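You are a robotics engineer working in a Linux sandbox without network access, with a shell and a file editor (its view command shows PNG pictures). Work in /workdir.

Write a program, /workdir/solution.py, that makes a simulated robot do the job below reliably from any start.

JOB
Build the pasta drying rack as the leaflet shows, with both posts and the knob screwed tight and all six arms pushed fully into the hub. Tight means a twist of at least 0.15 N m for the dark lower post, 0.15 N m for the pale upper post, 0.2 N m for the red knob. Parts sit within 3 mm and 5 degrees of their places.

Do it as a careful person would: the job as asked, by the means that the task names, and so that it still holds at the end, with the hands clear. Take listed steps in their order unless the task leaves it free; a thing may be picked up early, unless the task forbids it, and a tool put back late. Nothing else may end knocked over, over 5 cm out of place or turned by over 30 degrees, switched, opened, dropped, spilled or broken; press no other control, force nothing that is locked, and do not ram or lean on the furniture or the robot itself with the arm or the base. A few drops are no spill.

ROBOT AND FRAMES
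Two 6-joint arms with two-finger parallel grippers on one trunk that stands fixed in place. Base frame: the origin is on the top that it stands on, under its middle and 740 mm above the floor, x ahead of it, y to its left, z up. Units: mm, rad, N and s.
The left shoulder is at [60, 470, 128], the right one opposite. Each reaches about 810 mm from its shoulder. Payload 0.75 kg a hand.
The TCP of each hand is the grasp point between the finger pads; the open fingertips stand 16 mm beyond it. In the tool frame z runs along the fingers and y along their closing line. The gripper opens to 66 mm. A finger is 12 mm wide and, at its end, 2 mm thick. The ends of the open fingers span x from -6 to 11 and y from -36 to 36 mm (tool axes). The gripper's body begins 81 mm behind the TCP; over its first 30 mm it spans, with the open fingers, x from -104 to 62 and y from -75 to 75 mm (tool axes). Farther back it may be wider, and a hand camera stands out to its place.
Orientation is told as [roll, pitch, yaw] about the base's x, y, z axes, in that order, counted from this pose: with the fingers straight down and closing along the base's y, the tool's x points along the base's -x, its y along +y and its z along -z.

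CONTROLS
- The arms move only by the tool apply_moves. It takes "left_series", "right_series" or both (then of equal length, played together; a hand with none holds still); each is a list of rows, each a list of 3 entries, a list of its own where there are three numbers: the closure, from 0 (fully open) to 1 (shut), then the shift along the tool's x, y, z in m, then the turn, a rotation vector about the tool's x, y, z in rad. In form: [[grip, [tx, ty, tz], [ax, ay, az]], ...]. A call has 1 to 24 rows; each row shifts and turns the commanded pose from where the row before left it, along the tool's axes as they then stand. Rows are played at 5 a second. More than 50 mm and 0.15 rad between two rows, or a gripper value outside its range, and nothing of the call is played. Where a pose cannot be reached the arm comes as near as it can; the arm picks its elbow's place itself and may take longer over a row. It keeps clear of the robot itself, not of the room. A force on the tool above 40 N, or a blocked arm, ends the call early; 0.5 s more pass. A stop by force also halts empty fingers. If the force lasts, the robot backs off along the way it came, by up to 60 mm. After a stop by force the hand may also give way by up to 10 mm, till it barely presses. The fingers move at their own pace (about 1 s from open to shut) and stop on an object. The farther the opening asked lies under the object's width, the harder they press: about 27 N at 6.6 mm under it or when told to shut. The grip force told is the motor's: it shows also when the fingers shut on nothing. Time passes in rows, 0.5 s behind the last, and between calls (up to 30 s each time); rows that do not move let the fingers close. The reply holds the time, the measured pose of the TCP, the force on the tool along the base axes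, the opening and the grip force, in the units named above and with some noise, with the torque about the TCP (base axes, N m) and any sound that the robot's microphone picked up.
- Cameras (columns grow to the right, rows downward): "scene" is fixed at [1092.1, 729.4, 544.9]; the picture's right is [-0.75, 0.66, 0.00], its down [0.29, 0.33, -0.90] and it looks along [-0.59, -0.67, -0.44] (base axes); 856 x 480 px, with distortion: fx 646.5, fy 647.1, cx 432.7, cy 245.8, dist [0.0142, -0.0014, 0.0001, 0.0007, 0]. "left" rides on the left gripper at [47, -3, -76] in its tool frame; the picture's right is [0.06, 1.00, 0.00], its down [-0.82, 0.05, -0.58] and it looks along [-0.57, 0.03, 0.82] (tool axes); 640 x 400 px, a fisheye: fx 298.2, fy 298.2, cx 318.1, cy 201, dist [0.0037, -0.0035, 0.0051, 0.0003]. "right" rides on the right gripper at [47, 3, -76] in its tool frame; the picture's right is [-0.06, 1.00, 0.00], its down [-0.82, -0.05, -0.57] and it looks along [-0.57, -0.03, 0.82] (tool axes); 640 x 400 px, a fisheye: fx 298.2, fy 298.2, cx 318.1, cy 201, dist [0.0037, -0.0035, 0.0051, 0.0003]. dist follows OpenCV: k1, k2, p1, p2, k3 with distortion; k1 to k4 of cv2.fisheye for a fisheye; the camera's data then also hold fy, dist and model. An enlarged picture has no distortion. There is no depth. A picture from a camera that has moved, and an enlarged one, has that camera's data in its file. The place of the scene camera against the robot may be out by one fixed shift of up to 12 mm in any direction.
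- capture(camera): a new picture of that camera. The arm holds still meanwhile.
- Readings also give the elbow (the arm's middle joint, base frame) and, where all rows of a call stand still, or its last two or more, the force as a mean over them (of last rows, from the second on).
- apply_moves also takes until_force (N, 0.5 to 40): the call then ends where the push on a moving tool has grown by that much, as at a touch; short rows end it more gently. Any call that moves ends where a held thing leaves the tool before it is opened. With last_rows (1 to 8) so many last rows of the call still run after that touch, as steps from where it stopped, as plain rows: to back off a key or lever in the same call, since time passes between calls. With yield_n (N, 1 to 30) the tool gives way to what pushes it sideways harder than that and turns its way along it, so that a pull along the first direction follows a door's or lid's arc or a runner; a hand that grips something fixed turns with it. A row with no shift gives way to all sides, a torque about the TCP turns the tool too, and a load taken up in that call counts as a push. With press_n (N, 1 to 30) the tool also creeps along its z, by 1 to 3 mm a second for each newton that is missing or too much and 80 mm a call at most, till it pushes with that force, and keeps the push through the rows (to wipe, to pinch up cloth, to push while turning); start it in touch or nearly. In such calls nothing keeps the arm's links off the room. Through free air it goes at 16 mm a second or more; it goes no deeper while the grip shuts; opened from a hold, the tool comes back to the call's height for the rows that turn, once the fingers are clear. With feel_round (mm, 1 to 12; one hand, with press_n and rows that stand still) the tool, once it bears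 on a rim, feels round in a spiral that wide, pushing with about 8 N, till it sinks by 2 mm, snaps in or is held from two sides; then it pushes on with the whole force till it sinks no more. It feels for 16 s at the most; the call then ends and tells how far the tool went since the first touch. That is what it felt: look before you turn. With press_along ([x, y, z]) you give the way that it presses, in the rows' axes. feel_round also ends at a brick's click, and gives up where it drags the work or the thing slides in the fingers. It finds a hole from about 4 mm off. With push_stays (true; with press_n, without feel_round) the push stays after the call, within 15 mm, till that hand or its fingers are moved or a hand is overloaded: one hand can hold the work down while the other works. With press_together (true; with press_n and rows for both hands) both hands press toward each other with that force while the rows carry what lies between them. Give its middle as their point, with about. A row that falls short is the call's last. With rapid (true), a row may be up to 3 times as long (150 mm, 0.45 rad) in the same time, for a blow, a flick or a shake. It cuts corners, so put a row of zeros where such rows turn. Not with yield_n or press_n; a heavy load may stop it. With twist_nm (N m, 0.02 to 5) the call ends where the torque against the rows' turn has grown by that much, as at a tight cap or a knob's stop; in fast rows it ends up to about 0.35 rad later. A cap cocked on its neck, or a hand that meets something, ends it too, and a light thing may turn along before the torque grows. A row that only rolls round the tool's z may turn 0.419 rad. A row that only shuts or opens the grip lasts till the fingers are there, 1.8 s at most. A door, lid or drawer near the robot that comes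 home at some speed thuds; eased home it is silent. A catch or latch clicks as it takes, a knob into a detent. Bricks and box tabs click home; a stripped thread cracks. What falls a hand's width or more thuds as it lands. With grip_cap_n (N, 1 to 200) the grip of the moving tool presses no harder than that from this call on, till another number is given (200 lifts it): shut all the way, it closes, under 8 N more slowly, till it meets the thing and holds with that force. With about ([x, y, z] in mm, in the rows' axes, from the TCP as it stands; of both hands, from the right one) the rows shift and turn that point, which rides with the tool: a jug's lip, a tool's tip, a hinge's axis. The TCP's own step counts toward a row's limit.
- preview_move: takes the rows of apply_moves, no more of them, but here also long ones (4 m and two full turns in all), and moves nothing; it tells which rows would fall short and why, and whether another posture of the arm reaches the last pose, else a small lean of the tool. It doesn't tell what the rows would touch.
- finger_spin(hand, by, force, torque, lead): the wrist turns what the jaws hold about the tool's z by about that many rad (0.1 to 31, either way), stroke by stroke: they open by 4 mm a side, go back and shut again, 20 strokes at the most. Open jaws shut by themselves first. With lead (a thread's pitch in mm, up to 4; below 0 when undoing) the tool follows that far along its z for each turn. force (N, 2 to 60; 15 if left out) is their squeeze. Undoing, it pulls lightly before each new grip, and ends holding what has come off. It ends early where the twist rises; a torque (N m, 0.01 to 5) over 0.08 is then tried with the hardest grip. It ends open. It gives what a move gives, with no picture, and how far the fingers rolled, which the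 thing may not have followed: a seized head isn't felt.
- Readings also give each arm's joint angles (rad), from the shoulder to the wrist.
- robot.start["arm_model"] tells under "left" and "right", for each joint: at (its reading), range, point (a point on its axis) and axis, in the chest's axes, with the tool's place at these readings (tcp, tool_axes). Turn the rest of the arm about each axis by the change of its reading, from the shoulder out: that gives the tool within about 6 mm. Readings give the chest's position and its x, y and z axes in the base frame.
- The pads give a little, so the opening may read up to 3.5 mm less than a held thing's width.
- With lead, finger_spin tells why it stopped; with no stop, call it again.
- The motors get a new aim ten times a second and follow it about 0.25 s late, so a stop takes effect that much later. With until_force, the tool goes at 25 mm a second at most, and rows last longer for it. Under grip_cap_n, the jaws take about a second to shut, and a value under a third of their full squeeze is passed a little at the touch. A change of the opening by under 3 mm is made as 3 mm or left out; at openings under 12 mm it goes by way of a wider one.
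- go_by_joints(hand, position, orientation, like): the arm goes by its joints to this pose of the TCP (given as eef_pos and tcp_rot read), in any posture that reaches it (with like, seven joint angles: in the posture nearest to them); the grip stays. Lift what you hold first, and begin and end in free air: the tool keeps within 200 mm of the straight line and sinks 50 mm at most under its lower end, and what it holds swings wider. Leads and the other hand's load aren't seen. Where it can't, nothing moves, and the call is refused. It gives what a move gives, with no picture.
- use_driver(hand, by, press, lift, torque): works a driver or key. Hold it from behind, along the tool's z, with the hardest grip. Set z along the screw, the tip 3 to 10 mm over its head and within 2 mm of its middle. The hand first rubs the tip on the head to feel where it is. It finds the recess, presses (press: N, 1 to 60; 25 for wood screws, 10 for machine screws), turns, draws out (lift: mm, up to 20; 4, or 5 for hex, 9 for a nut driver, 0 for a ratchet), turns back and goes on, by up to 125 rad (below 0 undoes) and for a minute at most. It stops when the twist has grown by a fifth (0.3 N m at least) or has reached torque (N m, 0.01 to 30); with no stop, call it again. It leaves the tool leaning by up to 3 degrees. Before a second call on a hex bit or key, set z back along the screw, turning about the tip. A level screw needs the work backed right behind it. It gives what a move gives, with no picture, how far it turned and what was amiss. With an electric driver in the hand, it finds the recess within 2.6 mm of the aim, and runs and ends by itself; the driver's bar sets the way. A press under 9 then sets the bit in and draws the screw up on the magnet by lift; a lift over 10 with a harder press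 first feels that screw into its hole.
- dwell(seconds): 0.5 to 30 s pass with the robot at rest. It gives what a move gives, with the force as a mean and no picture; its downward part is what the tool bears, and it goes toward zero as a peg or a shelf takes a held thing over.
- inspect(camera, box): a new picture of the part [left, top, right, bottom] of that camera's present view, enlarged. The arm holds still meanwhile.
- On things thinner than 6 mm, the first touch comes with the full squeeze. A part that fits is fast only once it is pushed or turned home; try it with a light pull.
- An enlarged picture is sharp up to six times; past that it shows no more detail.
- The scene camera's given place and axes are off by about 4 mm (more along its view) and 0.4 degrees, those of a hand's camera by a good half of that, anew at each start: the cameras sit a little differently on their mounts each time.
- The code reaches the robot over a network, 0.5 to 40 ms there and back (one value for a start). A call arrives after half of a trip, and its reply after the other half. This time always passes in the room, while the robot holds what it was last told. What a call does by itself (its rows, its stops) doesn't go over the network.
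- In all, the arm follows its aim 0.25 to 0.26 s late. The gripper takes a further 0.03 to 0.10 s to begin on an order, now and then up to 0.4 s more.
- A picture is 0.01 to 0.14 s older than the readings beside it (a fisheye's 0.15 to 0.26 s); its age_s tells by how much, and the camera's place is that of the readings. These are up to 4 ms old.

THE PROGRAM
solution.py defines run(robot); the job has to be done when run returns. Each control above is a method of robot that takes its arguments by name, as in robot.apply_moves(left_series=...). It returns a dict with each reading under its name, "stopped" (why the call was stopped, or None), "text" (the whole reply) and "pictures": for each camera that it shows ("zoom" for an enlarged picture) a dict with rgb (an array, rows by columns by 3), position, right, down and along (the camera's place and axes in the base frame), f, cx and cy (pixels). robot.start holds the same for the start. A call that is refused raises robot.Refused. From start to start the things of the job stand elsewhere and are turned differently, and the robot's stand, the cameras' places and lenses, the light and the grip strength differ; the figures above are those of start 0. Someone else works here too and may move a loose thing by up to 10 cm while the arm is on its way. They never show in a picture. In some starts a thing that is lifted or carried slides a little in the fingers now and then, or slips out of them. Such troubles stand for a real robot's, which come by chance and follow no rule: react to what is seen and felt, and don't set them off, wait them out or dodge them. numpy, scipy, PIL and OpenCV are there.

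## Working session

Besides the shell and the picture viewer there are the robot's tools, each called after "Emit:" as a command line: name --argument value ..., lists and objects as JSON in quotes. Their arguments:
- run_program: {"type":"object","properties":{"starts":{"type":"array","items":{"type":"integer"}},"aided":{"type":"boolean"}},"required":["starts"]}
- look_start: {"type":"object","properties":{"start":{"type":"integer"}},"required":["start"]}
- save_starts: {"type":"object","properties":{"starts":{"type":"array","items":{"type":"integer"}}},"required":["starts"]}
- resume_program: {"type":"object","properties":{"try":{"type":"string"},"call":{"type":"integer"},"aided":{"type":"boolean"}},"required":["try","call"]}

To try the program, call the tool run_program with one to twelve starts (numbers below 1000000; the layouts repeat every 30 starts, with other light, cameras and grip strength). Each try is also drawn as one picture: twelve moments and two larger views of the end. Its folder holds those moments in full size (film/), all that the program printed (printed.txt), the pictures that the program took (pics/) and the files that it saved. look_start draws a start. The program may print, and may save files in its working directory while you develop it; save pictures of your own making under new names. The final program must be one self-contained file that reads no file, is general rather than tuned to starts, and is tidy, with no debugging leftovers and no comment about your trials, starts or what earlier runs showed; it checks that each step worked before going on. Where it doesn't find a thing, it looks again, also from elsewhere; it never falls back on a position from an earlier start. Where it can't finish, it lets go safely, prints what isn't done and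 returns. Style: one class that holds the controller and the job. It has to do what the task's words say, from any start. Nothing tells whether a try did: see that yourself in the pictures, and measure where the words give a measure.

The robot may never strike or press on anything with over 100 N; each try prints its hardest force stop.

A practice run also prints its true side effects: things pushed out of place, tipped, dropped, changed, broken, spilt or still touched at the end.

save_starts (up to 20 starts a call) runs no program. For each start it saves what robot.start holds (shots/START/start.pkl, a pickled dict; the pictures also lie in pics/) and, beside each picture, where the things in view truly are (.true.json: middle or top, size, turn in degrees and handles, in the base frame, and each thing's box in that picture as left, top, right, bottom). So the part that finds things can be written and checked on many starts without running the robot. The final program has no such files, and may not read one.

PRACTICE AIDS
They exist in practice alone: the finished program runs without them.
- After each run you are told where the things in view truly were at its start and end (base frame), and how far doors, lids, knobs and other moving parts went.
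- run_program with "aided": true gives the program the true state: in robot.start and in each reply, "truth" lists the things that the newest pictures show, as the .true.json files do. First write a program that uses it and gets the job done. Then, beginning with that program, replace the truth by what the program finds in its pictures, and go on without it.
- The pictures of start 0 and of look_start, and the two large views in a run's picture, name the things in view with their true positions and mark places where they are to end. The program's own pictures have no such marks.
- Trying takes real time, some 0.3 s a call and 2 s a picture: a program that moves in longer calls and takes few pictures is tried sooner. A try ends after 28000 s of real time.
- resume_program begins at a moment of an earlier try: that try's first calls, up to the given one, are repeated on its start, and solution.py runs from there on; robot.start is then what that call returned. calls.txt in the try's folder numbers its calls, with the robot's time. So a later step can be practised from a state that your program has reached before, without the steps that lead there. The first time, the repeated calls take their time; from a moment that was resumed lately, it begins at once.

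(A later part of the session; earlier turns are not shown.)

```bash
cd /workdir; wc -l src/*; cat src/a_head.py src/e_arm.py src/k_robot.py
```

```text
    87 src/a_head.py
   252 src/b_shapes.py
   100 src/c_views.py
   293 src/d_fit.py
   126 src/e_arm.py
    99 src/f_grasps.py
   102 src/g_find.py
   327 src/k_robot.py
   192 src/l_look.py
   259 src/n_handle.py
   255 src/p_rack.py
   405 src/q_spokes.py
    63 src/r_job.py
  2560 total
"""Builds the pasta drying rack with two soft arms, guided by fitting the parts' outlines to camera pictures."""
from types import SimpleNamespace as Record

import cv2
import numpy as np
from scipy.spatial import ConvexHull, cKDTree
from scipy.spatial.transform import Rotation

EX, EY, EZ = np.eye(3)
DOWN = np.diag([-1.0, 1.0, -1.0])
rad = np.radians
norm = np.linalg.norm


# ---------------------------------------------------------------- poses (4 x 4 matrices, mm)

def unit(v):
    return v / (norm(v, axis=-1, keepdims=True) + 1e-12)


def turn(v):
    """Rotation matrix of a rotation vector."""
    angle = float(np.sqrt(v[0] * v[0] + v[1] * v[1] + v[2] * v[2]))
    if angle < 1e-12:
        return np.eye(3)
    k = np.array([[0, -v[2], v[1]], [v[2], 0, -v[0]], [-v[1], v[0], 0]]) / angle
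    return np.eye(3) + np.sin(angle) * k + (1 - np.cos(angle)) * k @ k


def rotvec(r):
    return Rotation.from_matrix(r[:3, :3]).as_rotvec()


def pose(p=(0, 0, 0), r=None):
    t = np.eye(4)
    t[:3, 3] = p
    if r is not None:
        t[:3, :3] = r
    return t


def inv(t):
    return pose(-t[:3, :3].T @ t[:3, 3], t[:3, :3].T)


def apply(t, points):
    return np.asarray(points, float) @ t[:3, :3].T + t[:3, 3]


def shifted(t, d):
    return pose(t[:3, 3] + d, t[:3, :3])


def turned(t, v, about):
    """The pose t turned by the rotation vector v about a point, all in the base frame."""
    r = turn(v)
    return pose(r @ (t[:3, 3] - about) + about, r @ t[:3, :3])


def swing(a, b):
    """The shortest rotation vector that takes direction a to direction b."""
    axis = np.cross(a, b)
    return unit(axis) * np.arctan2(norm(axis), np.dot(a, b))


def frame(z, x):
    """Axes with the given z and an x as near as possible to the given one."""
    z = unit(np.asarray(z, float))
    y = unit(np.cross(z, x))
    return np.stack([np.cross(y, z), y, z], -1)


def heading(angle):
    return np.array([np.cos(angle), np.sin(angle), 0.0])


def azimuth(v):
    return float(np.arctan2(v[1], v[0]))


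def wrap(angle, period=2 * np.pi):
    return (angle + period / 2) % period - period / 2


def blend(a, b, s):
    return pose(a[:3, 3] + s * (b[:3, 3] - a[:3, 3]), a[:3, :3] @ turn(s * rotvec(a[:3, :3].T @ b[:3, :3])))


# ---------------------------------------------------------------- the arms' kinematics

JOINTS = [0, 1, 3, 4, 5, 6]
JOINT_ERROR, JOINT_WANDER = rad([1.0, 1.0, 1.2, 2.5, 2.5, 3.0]), rad([0.08, 0.12, 0.15, 0.2, 0.2, 0.2])


def about_y(a):
    c, s, o = np.cos(a), np.sin(a), np.zeros_like(a)
    return np.stack([c, o, s, o, o + 1, o, -s, o, c], -1).reshape(np.shape(a) + (3, 3))


def about_z(a):
    c, s, o = np.cos(a), np.sin(a), np.zeros_like(a)
    return np.stack([c, -s, o, s, c, o, o, o, o + 1], -1).reshape(np.shape(a) + (3, 3))


def make_arm(name, start):
    """Link lengths and conventions of one arm; joint angles are kept with the right arm's signs."""
    told = start["arm_model"][name]
    point, side = np.array(told["point"]), -np.sign(told["axis"][0][2])
    sign = np.array([-side, 1, 1, -side, 1, -side])
    upper = point[3] - point[1]
    return Record(name=name, side=side, sign=sign, leaflet=None, shoulder=point[1] + start["chest position"],
                  upper=norm(upper), fore=norm(point[5] - point[3]), hand=norm(told["tcp"] - point[5]),
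                  lean=np.arctan2(upper @ heading(sign[0] * told["at"][0]), upper[2]) - told["at"][1],
                  limits=np.sort(np.array(told["range"])[JOINTS] * sign[:, None], axis=1))


def skeleton(arm, q):
    """Elbow, wrist and tool pose at the joint angles q."""
    waist = about_z(q[0])
    elbow = arm.shoulder + waist @ about_y(q[1] + arm.lean)[:, 2] * arm.upper
    forearm = waist @ about_y(q[1] + q[2])
    wrist = elbow + forearm[:, 2] * arm.fore
    axes = forearm @ about_z(q[3]) @ about_y(q[4]) @ about_z(q[5])
    return elbow, wrist, pose(wrist + axes[:, 2] * arm.hand, axes)


def forward(arm, q):
    return skeleton(arm, q)[2]


def jacobian(arm, q):
    """Shift and turn of the tool (base axes) per radian of each joint."""
    elbow, wrist, tool = skeleton(arm, q)
    across = about_z(q[0])[:, 1]
    axes = np.array([EZ, across, across, unit(wrist - elbow), (tool[:3, :3] @ about_z(-q[5]))[:, 1], tool[:3, 2]])
    origins = np.array([arm.shoulder, arm.shoulder, elbow, wrist, wrist, wrist])
    return np.vstack([np.cross(axes, tool[:3, 3] - origins).T, axes.T])


def inverse(arm, tools):
    """Joint angles (elbow up, wrist bent down) for tool poses, and by how many mm the wrist could reach farther."""
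    d = tools[..., :3, 3] - tools[..., :3, 2] * arm.hand - arm.shoulder
    reach = norm(d, axis=-1)
    waist = np.arctan2(d[..., 1], d[..., 0])
    at_shoulder = np.arccos(np.clip((arm.upper ** 2 + reach ** 2 - arm.fore ** 2) / (2 * arm.upper * reach), -1, 1))
    bend = np.arccos(np.clip((reach ** 2 - arm.upper ** 2 - arm.fore ** 2) / (2 * arm.upper * arm.fore), -1, 1))
    shoulder = np.arccos(d[..., 2] / reach) - at_shoulder - arm.lean
    elbow = bend + arm.lean
    r = np.swapaxes(about_z(waist) @ about_y(shoulder + elbow), -1, -2) @ tools[..., :3, :3]
    q = np.stack([waist, shoulder, elbow, np.arctan2(r[..., 1, 2], r[..., 0, 2]), np.arccos(np.clip(r[..., 2, 2], -1, 1)),
                  np.arctan2(r[..., 2, 1], -r[..., 2, 0])], -1)
    return q, arm.upper + arm.fore - reach


# Balls that fill the arm: link (upper arm, forearm, wrist), share of its length, offset to the side, radius.
BONES = np.array([(0, s, side, 20) for s in np.linspace(0.2, 1, 11) for side in (-33, 0, 33)]
                 + [(1, s, side * np.interp(s, (0.2, 0.65), (33, 5)), 20) for s in np.linspace(0.08, 0.56, 7) for side in (-1, 0, 1)]
                 + [(1, s, 0, 31) for s in np.linspace(0.64, 1, 5)] + [(2, s, 0, 40) for s in (0.33, 0.66, 1)])
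BONE_RADII = BONES[:, 3]


def bones(arm, q, tools):
    waist = about_z(q[..., 0])
    elbow = arm.shoulder + (waist @ about_y(q[..., 1] + arm.lean))[..., 2] * arm.upper
    joints = np.stack([arm.shoulder + 0 * elbow, elbow, *(tools[..., :3, 3] - tools[..., :3, 2] * d for d in (arm.hand, 120))], -2)
    index, share = BONES[:, 0].astype(int), BONES[:, 1:2]
    return joints[..., index, :] * (1 - share) + joints[..., index + 1, :] * share + waist[..., None, :, 1] * BONES[:, 2:3]


def joints_for(arm, tools):
    """The readings at which the tool truly has these poses, and how awkward each is (infinite if out of reach)."""
    true, spare = inverse(arm, tools)
    q = true - arm.joints.errors[:6] - arm.joints.errors[6:]
    room = np.minimum(q - arm.limits[:, 0], arm.limits[:, 1] - q).min(-1)
    bend = q[..., 4]
    cost = (np.exp(-np.maximum(spare, 0) / 20) * 3 + np.exp(-np.maximum(room, 0) / 0.2) * 2 + 0.25 * q[..., 3] ** 2
            + 0.05 * q[..., 5] ** 2 + np.exp((0.25 - bend) / 0.2) * 2)
    cost = np.where((spare > 2.5) & (room > 0.05) & (bend > 0.25), cost, np.inf)
    near = np.isfinite(cost)
    if arm.leaflet is not None:
        gap = (distance(arm.leaflet, bones(arm, true[near], tools[near])) - BONE_RADII).min(-1)
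        cost[near] += np.where(gap > 5, 2 * np.exp(-np.maximum(gap, 0) / 12), np.inf)
    return q, cost


def true_pose(arm, q):
    return forward(arm, q + arm.joints.errors[:6] + arm.joints.errors[6:])


def box_points(low, high, step=18.0):
    axes = [np.linspace(a, b, int(np.ceil((b - a) / step)) + 1) for a, b in zip(low, high)]
    grid = np.stack(np.meshgrid(*axes), -1).reshape(-1, 3)
    return grid[(np.isclose(grid, low) | np.isclose(grid, high)).any(1)]


def finger_points():
    """Points over one finger, with y counted from its pad."""
    levels = [(z, *(np.interp(z, FINGER_SECTIONS[:, 0], FINGER_SECTIONS[:, k]) for k in (1, 2, 3)))
              for z in (15, 10, 4, -3, -11, -20, -30, -42, -56)]
    return np.unique(np.vstack([box_points((low, 0, z), (high, thick, z), 14.0) for z, low, high, thick in levels]), axis=0)


FINGER = finger_points()
HOUSING = np.vstack([box_points((-30, -72, -105), (30, 72, -72)), box_points((30, -20, -92), (62, 20, -66)),
                     box_points((-104, -25, -135), (-40, 25, -85))])


def arm_points(arm, q, opening):
    """Points over the arm and its hand, and the room (mm) that each needs round it."""
    q = q + arm.joints.errors[:6] + arm.joints.errors[6:]
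    tool, finger = forward(arm, q), FINGER + EY * opening / 2
    points = np.vstack([apply(tool, np.vstack([finger, finger * [1, -1, 1], HOUSING])), bones(arm, q, tool)])
    return points, np.r_[np.zeros(2 * len(finger)), np.full(len(HOUSING), 7.0), BONE_RADII]

# ---------------------------------------------------------------- the controller and the job

FULL_OPENING = 66.0
FRICTION_BAND, SAG = rad([0.1, 0.95, 0.35, 0.1, 0.22, 0.1]), rad([0, -1.0, -0.2, 0, -0.1, 0])
STIFFNESS = np.array([190, 190, 190, 90, 90, 30]) * 1000.0


class RackBuilder:
    """A step that cannot be done raises RuntimeError with the reason."""

    def __init__(self, robot):
        self.robot, self.belief = robot, make_belief()
        self.parts, self.fixtures, self.spokes, self.rise = [], [], {}, 0.0
        self.arms = self.left, self.right = [make_arm(name, robot.start) for name in ("left", "right")]
        for arm, other in zip(self.arms, self.arms[::-1]):
            arm.other, arm.load, arm.asked, arm.sent = other, None, FULL_OPENING, FULL_OPENING
            arm.lead, arm.hole, arm.roll, arm.sway = SAG.copy(), None, 0.0, None
            arm.joints = link(np.eye(4), self.belief, arm)
            self.belief.covariance[arm.joints.index, arm.joints.index] = np.diag(np.r_[JOINT_ERROR, JOINT_WANDER] ** 2)
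        self.note_readings(robot.start)
        self.scene = self.make_camera("scene", [], np.eye(4), 9.0, 0.4)
        for arm in self.arms:
            arm.aim, arm.last_seen = arm.q.copy(), arm.q.copy()
            arm.camera = self.make_camera(arm.name, [arm.joints], arm.read, 2.5, 0.25)
        things = [part(kind, link(np.eye(4), self.belief))
                  for kind in ["foot", "dark", "pale", "hub", "knob", "leaflet"] + ["tray"] * 2 + ["arm"] * 6]
        self.foot, self.dark, self.pale, self.hub, self.knob, self.leaflet = things[:6]
        self.trays, self.dowels, self.rack = things[6:8], things[8:], [self.foot]

    # ------------------------------------------------------------ talking to the robot

    def call(self, name, **arguments):
        try:
            reply = getattr(self.robot, name)(**arguments)
        except self.robot.Refused as refusal:
            raise RuntimeError(f"the robot refused a step ({refusal})") from refusal
        if "left_eef_pos" in reply:
            self.note_readings(reply)
        return reply

    def note_readings(self, reply):
        """The joint angles are told coarsely, so they are refined from the told pose of the tool."""
        for arm in self.arms:
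            axes = Rotation.from_euler("xyz", reply[arm.name + "_tcp_rot"]).as_matrix() @ DOWN
            arm.read = pose(reply[arm.name + "_eef_pos"], axes)
            q = np.array(reply[arm.name + "_joint angles"])[JOINTS] * arm.sign
            slope, coarse = jacobian(arm, q), forward(arm, q)
            weight = np.r_[np.full(3, 1 / 0.15), np.full(3, 1 / 0.0006)]
            miss = np.r_[arm.read[:3, 3] - coarse[:3, 3], rotvec(axes @ coarse[:3, :3].T)]
            rows = slope * weight[:, None]
            arm.q = q + np.linalg.solve(rows.T @ rows + np.eye(6) / 0.0005 ** 2, rows.T @ (miss * weight))
            arm.force = np.array(reply.get(arm.name + "_mean force", reply[arm.name + "_ft_force"]))
            arm.torque = np.array(reply[arm.name + "_torque"])
            arm.opening, arm.squeeze = reply[arm.name + "_opening"], reply[arm.name + "_grasp_force"]
            place_tool(arm.joints)
        self.place_parts()

    def place_parts(self):
        for body in self.parts + self.fixtures:
            body.at = chained(body.links)

    def play(self, paths):
        """Plays a row for each set of joint aims in paths, a list of (arm, aims), once the fingers have the opening
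        asked of them; returns why it stopped, or None."""
        if any(arm.asked != arm.sent and np.any(path[0] != arm.aim) for arm, path in paths):
            paths = [(arm, [arm.aim, *path]) for arm, path in paths]
        count = max(len(path) for _, path in paths)
        paths = [(arm, list(path) + [path[-1]] * (count - len(path))) for arm, path in paths]
        for first in range(0, count, 24):
            series = {}
            for arm, path in paths:
                rows, before = [], forward(arm, arm.aim)
                for q in path[first:first + 24]:
                    after = forward(arm, q)
                    step = inv(before) @ after
                    rows.append([1 - arm.asked / FULL_OPENING, (step[:3, 3] / 1000).tolist(), rotvec(step).tolist()])
                    before, arm.aim = after, np.array(q)
                series[arm.name + "_series"], arm.sent = rows, arm.asked
            reply = self.call("apply_moves", **series)
            if reply["stopped"]:
                for arm in self.arms:
                    arm.aim = arm.q.copy()
                return reply["stopped"]
            for arm, _ in paths:
                if np.abs(arm.aim - arm.q).max() > 0.2 or f"{arm.name} hand out of reach" in reply["text"]:
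                    self.take_bearings(arm)
                    return "the arm did not follow its aim"
        return None

    def set_fingers(self, arm, opening):
        arm.asked = float(np.clip(opening, 0, FULL_OPENING))
        self.play([(arm, [arm.aim])])

    def take_bearings(self, arm):
        """Gives the arm an absolute aim, since rows only count from the last one."""
        aim = arm.q + arm.lead
        tool = forward(arm, aim)
        self.call("go_by_joints", hand=arm.name, position=tool[:3, 3].tolist(),
                  orientation=Rotation.from_matrix(tool[:3, :3] @ DOWN).as_euler("xyz").tolist(),
                  like=np.insert(aim * arm.sign, 2, 0.0).tolist())
        arm.aim = aim

    # ------------------------------------------------------------ moving soft joints exactly

    @staticmethod
    def paced(arm, q, waypoints, stride):
        """Joint angles from q through the waypoints, at most stride mm apart and within a row's turn."""
        rows = []
        for goal in waypoints:
            tools = [forward(arm, q + (goal - q) * s) for s in np.linspace(0, 1, 5)]
            shift = max(norm(b[:3, 3] - a[:3, 3]) for a, b in zip(tools, tools[1:])) * 4
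            angle = max(norm(rotvec(inv(a) @ b)) for a, b in zip(tools, tools[1:])) * 4
            n = int(max(1, np.ceil(shift / stride), np.ceil(angle / min(0.144, stride / 100))))
            rows += [q + (goal - q) * (i + 1) / n for i in range(n)]
            q = goal
        return rows

    def glide(self, moves, stride=30.0, learn=True, press=0.0):
        """Takes the readings through waypoints, given as a list of (arm, waypoints), pressing down with so many newtons
        on the way. Each joint's aim leads it by its friction, and by an offset learnt from where it comes to rest."""
        paths, lessons = [], []
        for arm, waypoints in moves:
            aims, q, way = [], arm.q, np.zeros(6)
            for goal in self.paced(arm, q, waypoints, stride):
                q, step = goal, goal - q
                way = np.where(np.abs(step) > 2e-4, np.sign(step), way)
                aims.append(q + arm.lead + way * FRICTION_BAND - press * jacobian(arm, q)[2] / STIFFNESS)
            aims[-1:] = [aims[-1] - step * left for left in (0.5, 0.2, 0.05, 0, 0)]
            paths.append((arm, self.paced(arm, arm.aim, aims + [q + arm.lead + 0.3 * way * FRICTION_BAND], 45.0)))
            lessons.append((arm, q, np.abs(way) * np.where(np.abs(q - arm.q) > 0.05, 0.6, 0.45)))
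        stopped = self.play(paths)
        for arm, goal, gain in lessons if learn and not stopped else ():
            arm.lead = arm.lead + gain * np.clip(goal - arm.q, -0.02, 0.02)
        return stopped

    def settle(self, arm, tool, within=0.9, point=(0, 0, 0)):
        """Corrects the arm till a point of the tool lies within so many mm of its goal, with the tool about true.
        As each joint that moves adds some scatter, only those that matter are moved."""
        marks = point + np.array([np.zeros(3), -50 * EZ, 30 * EX])
        goal = self.solved(arm, tool)
        for attempt in range(8):
            misses = apply(tool, marks) - apply(arm.joints.at, marks)
            miss = max(norm(misses[0]), 1.4 * norm(misses[1:] - misses[0], axis=1).max())
            if miss < within or attempt == 7:
                return miss
            slope = jacobian(arm, arm.q)
            slope[:3] += np.cross(slope[3:].T, arm.joints.at[:3, :3] @ point).T
            slope[3:] *= 70
            wanted, best = slope @ (goal - arm.q), None
            for chosen in (np.flatnonzero([mask >> j & 1 for j in range(6)]) for mask in range(1, 64)):
                step = np.zeros(6)
                step[chosen] = np.linalg.lstsq(slope[:, chosen], wanted, rcond=None)[0]
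                cost = norm(slope @ step - wanted) ** 2 + 0.04 * len(chosen) + (norm(arm.q + step - goal) / 0.02) ** 2
                best = (cost, step) if best is None or cost < best[0] else best
            if self.glide([(arm, [arm.q + best[1]])], 10.0):
                raise RuntimeError(f"the {arm.name} arm was stopped")

    @staticmethod
    def solved(arm, tool):
        q, cost = joints_for(arm, tool)
        if not np.isfinite(cost).all():
            raise RuntimeError(f"the {arm.name} arm cannot reach its goal")
        return q

    def line(self, arm, tool):
        """Joint waypoints that take the tool to a pose, as straight as its reach allows."""
        start = arm.joints.at
        count = int(norm(tool[:3, 3] - start[:3, 3]) / 8 + norm(rotvec(inv(start) @ tool)) / 0.08) + 1
        way, costs = joints_for(arm, np.array([blend(start, tool, (i + 1) / count) for i in range(count)]))
        return [*way[np.isfinite(costs)][:-1], self.solved(arm, tool)]

    def relax(self, arm):
        """Lets the arm stop pressing on what it touches."""
        self.glide([(arm, [arm.q])])

    def exert(self, efforts):
        """Each arm, given as (arm, tool, force), keeps to the line through a tool pose and pushes along it."""
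        paths = []
        for arm, tool, force in efforts:
            way = unit(force)
            goal = self.solved(arm, shifted(tool, way * (way @ (arm.joints.at - tool)[:3, 3])))
            slope = jacobian(arm, goal)
            onward = np.clip(np.linalg.solve(slope, np.r_[way, 0, 0, 0]) / 0.0005, -1, 1)
            aim = goal + arm.lead + onward * FRICTION_BAND + force @ slope[:3] / STIFFNESS
            paths.append((arm, list(np.linspace(arm.aim, aim, 4)[1:]) + [aim] * 2))
        return self.play(paths)

    def slide(self, arm, tool, stride=10.0, within=None, point=(0, 0, 0)):
        if self.glide([(arm, self.line(arm, tool))], stride):
            raise RuntimeError(f"the {arm.name} arm was stopped")
        if within:
            self.settle(arm, tool, within, point)

    def back_off(self, arm, length):
        """Draws the open hand back along its fingers, and toward its shoulder if its reach demands that."""
        inward = unit(arm.shoulder - arm.joints.at[:3, 3]) * [1, 1, 0]
        inward -= arm.joints.at[:3, 1] * (inward @ arm.joints.at[:3, 1])
        tools = np.array([shifted(backed(arm.joints.at, length * share), inward * aside)
                          for share in (1, 0.7, 0.4) for aside in (0, 4, 8, 12)])
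        self.slide(arm, tools[np.isfinite(joints_for(arm, tools)[1]).argmax()], 8.0)

    # ------------------------------------------------------------ keeping clear of things

    def clearances(self, arm, postures, opening=None, load=None, without=(), beside=None):
        """For each posture the least room (mm) that the arm and its load, given as (kind, hold), have. The other arm
        counts as it stands, or in all the postures given as beside."""
        clouds, margins = zip(*(arm_points(arm, q, arm.opening if opening is None else opening) for q in postures))
        points, margin = np.array(clouds), margins[0]
        if load is not None:
            carried = apply(load[1], skin(load[0]))
            points = np.concatenate([points, [apply(true_pose(arm, q), carried) for q in postures]], axis=1)
            margin = np.r_[margin, np.zeros(len(carried))]
        room = points[..., 2].copy()
        for body in self.parts + self.fixtures:
            if body is not arm.load and body not in without:
                near = norm(points - middle(body), axis=-1) < bound(body.kind) + 90
                room[near] = np.minimum(room[near], distance(body, points[near]))
        others, other_margins = zip(*(arm_points(arm.other, q, arm.other.opening if beside is None else 54)
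                                      for q in ([arm.other.q] if beside is None else beside)))
        others, other_margin = np.vstack(others), np.concatenate(other_margins)
        for radius in np.unique(other_margin):
            room = np.minimum(room, cKDTree(others[other_margin == radius]).query(points, distance_upper_bound=110)[0] - radius - 3)
        return (room - margin).min(1)

    @staticmethod
    def raised(arm, q, height, inward=0.0):
        """The posture with the tool that much higher, and drawn in as far as the arm's reach demands; or q itself."""
        _, wrist, tool = skeleton(arm, q)
        for step in np.arange(inward, norm((wrist - arm.shoulder)[:2]) - 150, 15) if height else ():
            higher, spare = inverse(arm, shifted(tool, EZ * height - heading(q[0]) * step))
            if spare > 6:
                higher[3::2] = q[3::2] + wrap(higher[3::2] - q[3::2])
                return np.clip(higher, arm.limits[:, 0] + 0.06, arm.limits[:, 1] - 0.06)
        return q

    def way_out(self, arm, q, opening, load, room):
        """Postures from q straight back along the fingers or up, as far as that leads into freer air."""
        tool, best = true_pose(arm, q), (-np.inf, [q])
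        for way in (-tool[:3, 2], unit(EZ - tool[:3, 2]), EZ)[::-1 if load else 1]:
            postures, costs = joints_for(arm, np.array([shifted(tool, way * length) for length in range(12, 121, 12)]))
            postures = [q, *postures[np.isfinite(np.cumsum(costs)) & (np.abs(postures - q).max(1) < 1.0)]]
            gaps = self.clearances(arm, postures, opening, load)
            gaps = np.minimum(gaps, room)[:np.argmin(np.r_[gaps > min(gaps[0], 4) - 1, False])]
            if gaps.max() > best[0]:
                best = (gaps.max(), postures[:gaps.argmax() + 1])
            if best[0] == room:
                break
        return best[1]

    def route(self, arm, goal, room=16.0):
        """Joint waypoints to the goal that keep clear of everything, or None."""
        load = arm.load and (arm.load.kind, arm.load.links[-1].at)
        opening = arm.opening if load else arm.asked
        out, back = (self.way_out(arm, q, opening, load, room) for q in (arm.q, goal))
        start, end = out[-1], back[-1]
        at_ends, places = self.clearances(arm, [start, end], opening, load), [forward(arm, q)[:3, 3] for q in (start, end)]

        def advance(q, waypoints, slack=1.5):
            """The last free posture on the way from q through the waypoints, and whether that is the way's end."""
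            postures = self.paced(arm, q, waypoints, 14.0)
            for some in (postures[first:first + 8] for first in range(0, len(postures), 8)):
                gone = norm(np.array([forward(arm, p)[:3, 3] for p in some])[:, None] - places, axis=2)
                needed = np.minimum(room, (at_ends + 0.1 * gone).min(1)) - slack
                free = self.clearances(arm, some, opening, load) > np.maximum(needed, min(at_ends.min() - 1.5, 5))
                if not free.all():
                    return [q, *some][free.argmin()], False
                q = some[-1]
            return q, True

        lifts = [(0, 0), (40, 0), (90, 0), (160, 0), (60, 90), (230, 40), (150, 150)]
        for first, last in sorted(((a, b) for a in lifts for b in lifts), key=lambda pair: sum(pair[0]) + sum(pair[1])):
            way = [self.raised(arm, start, *first), self.raised(arm, end, *last), end]
            way = [q for q, before in zip(way, [start] + way) if np.abs(q - before).max() > 1e-5] or [end]
            if advance(start, way)[1]:
                break
        else:
            way = self.explore(arm, start, end, lambda q, target: advance(q, [target], 7.0))
        return way and out[1:] + way + back[-2::-1]

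    def explore(self, arm, start, end, advance):
        """Joint waypoints to the end, from two trees of random steps that grow toward each other; or None."""
        low = np.maximum(arm.limits[:, 0] + 0.06, [-1.6, -4, arm.lean + 0.35, -4, 0.25, -4])
        high = np.minimum(arm.limits[:, 1] - 0.06, [1.6, 4, 4, 4, 4, 4])
        trees, chance = ([[start]], [[end]]), np.random.default_rng(int(1e5 * norm(arm.q)))

        def grow(tree, target):
            way = min(tree, key=lambda branch: norm((branch[-1] - target) * [3, 3, 2, 1, 1, 0.6]))
            q, arrived = advance(way[-1], target)
            tree += [way + [q]] if q is not way[-1] else []
            return way + [q], arrived

        for count in range(1500):
            own, other = trees[::1 if count % 2 else -1]
            near = own[chance.integers(len(own))][-1]
            near = near + (self.home(arm) - near) * chance.random() ** 3
            target = np.clip(near + chance.normal(0, chance.choice([0.05, 0.15, 0.4]), 6), low, high)
            if (skeleton(arm, target)[1] - arm.shoulder) @ heading(target[0]) < 150:
                continue
            branch = grow(own, target)[0]
            second, met = grow(other, branch[-1])
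            if met:
                rest, way = (branch + second[-2::-1])[::1 if count % 2 else -1], [start]
                while len(rest) > 1:
                    rest = rest[next((i for i in range(len(rest) - 1, 1, -1) if advance(rest[0], rest[i])[1]), 1):]
                    way.append(rest[0])
                return way[1:]
        return None

    def travel(self, arm, goal, room=16.0):
        way = self.route(arm, goal, room)
        if way is None:
            raise RuntimeError(f"the {arm.name} arm finds no free way")
        if self.glide([(arm, way)], 25.0 if arm.load else 36.0):
            raise RuntimeError(f"the {arm.name} arm was stopped on its way")

    @staticmethod
    def home(arm):
        return inverse(arm, pose([290, 520 * arm.side, 250], turn(-EY * rad(10)) @ DOWN))[0]

    def park(self, arm):
        if np.abs(arm.q - self.home(arm)).max() > 0.08 and self.depth_held(arm) <= ENTERED:
            self.travel(arm, self.home(arm))

    def park_both(self):
        for arm in self.arms:
            self.park(arm)
```

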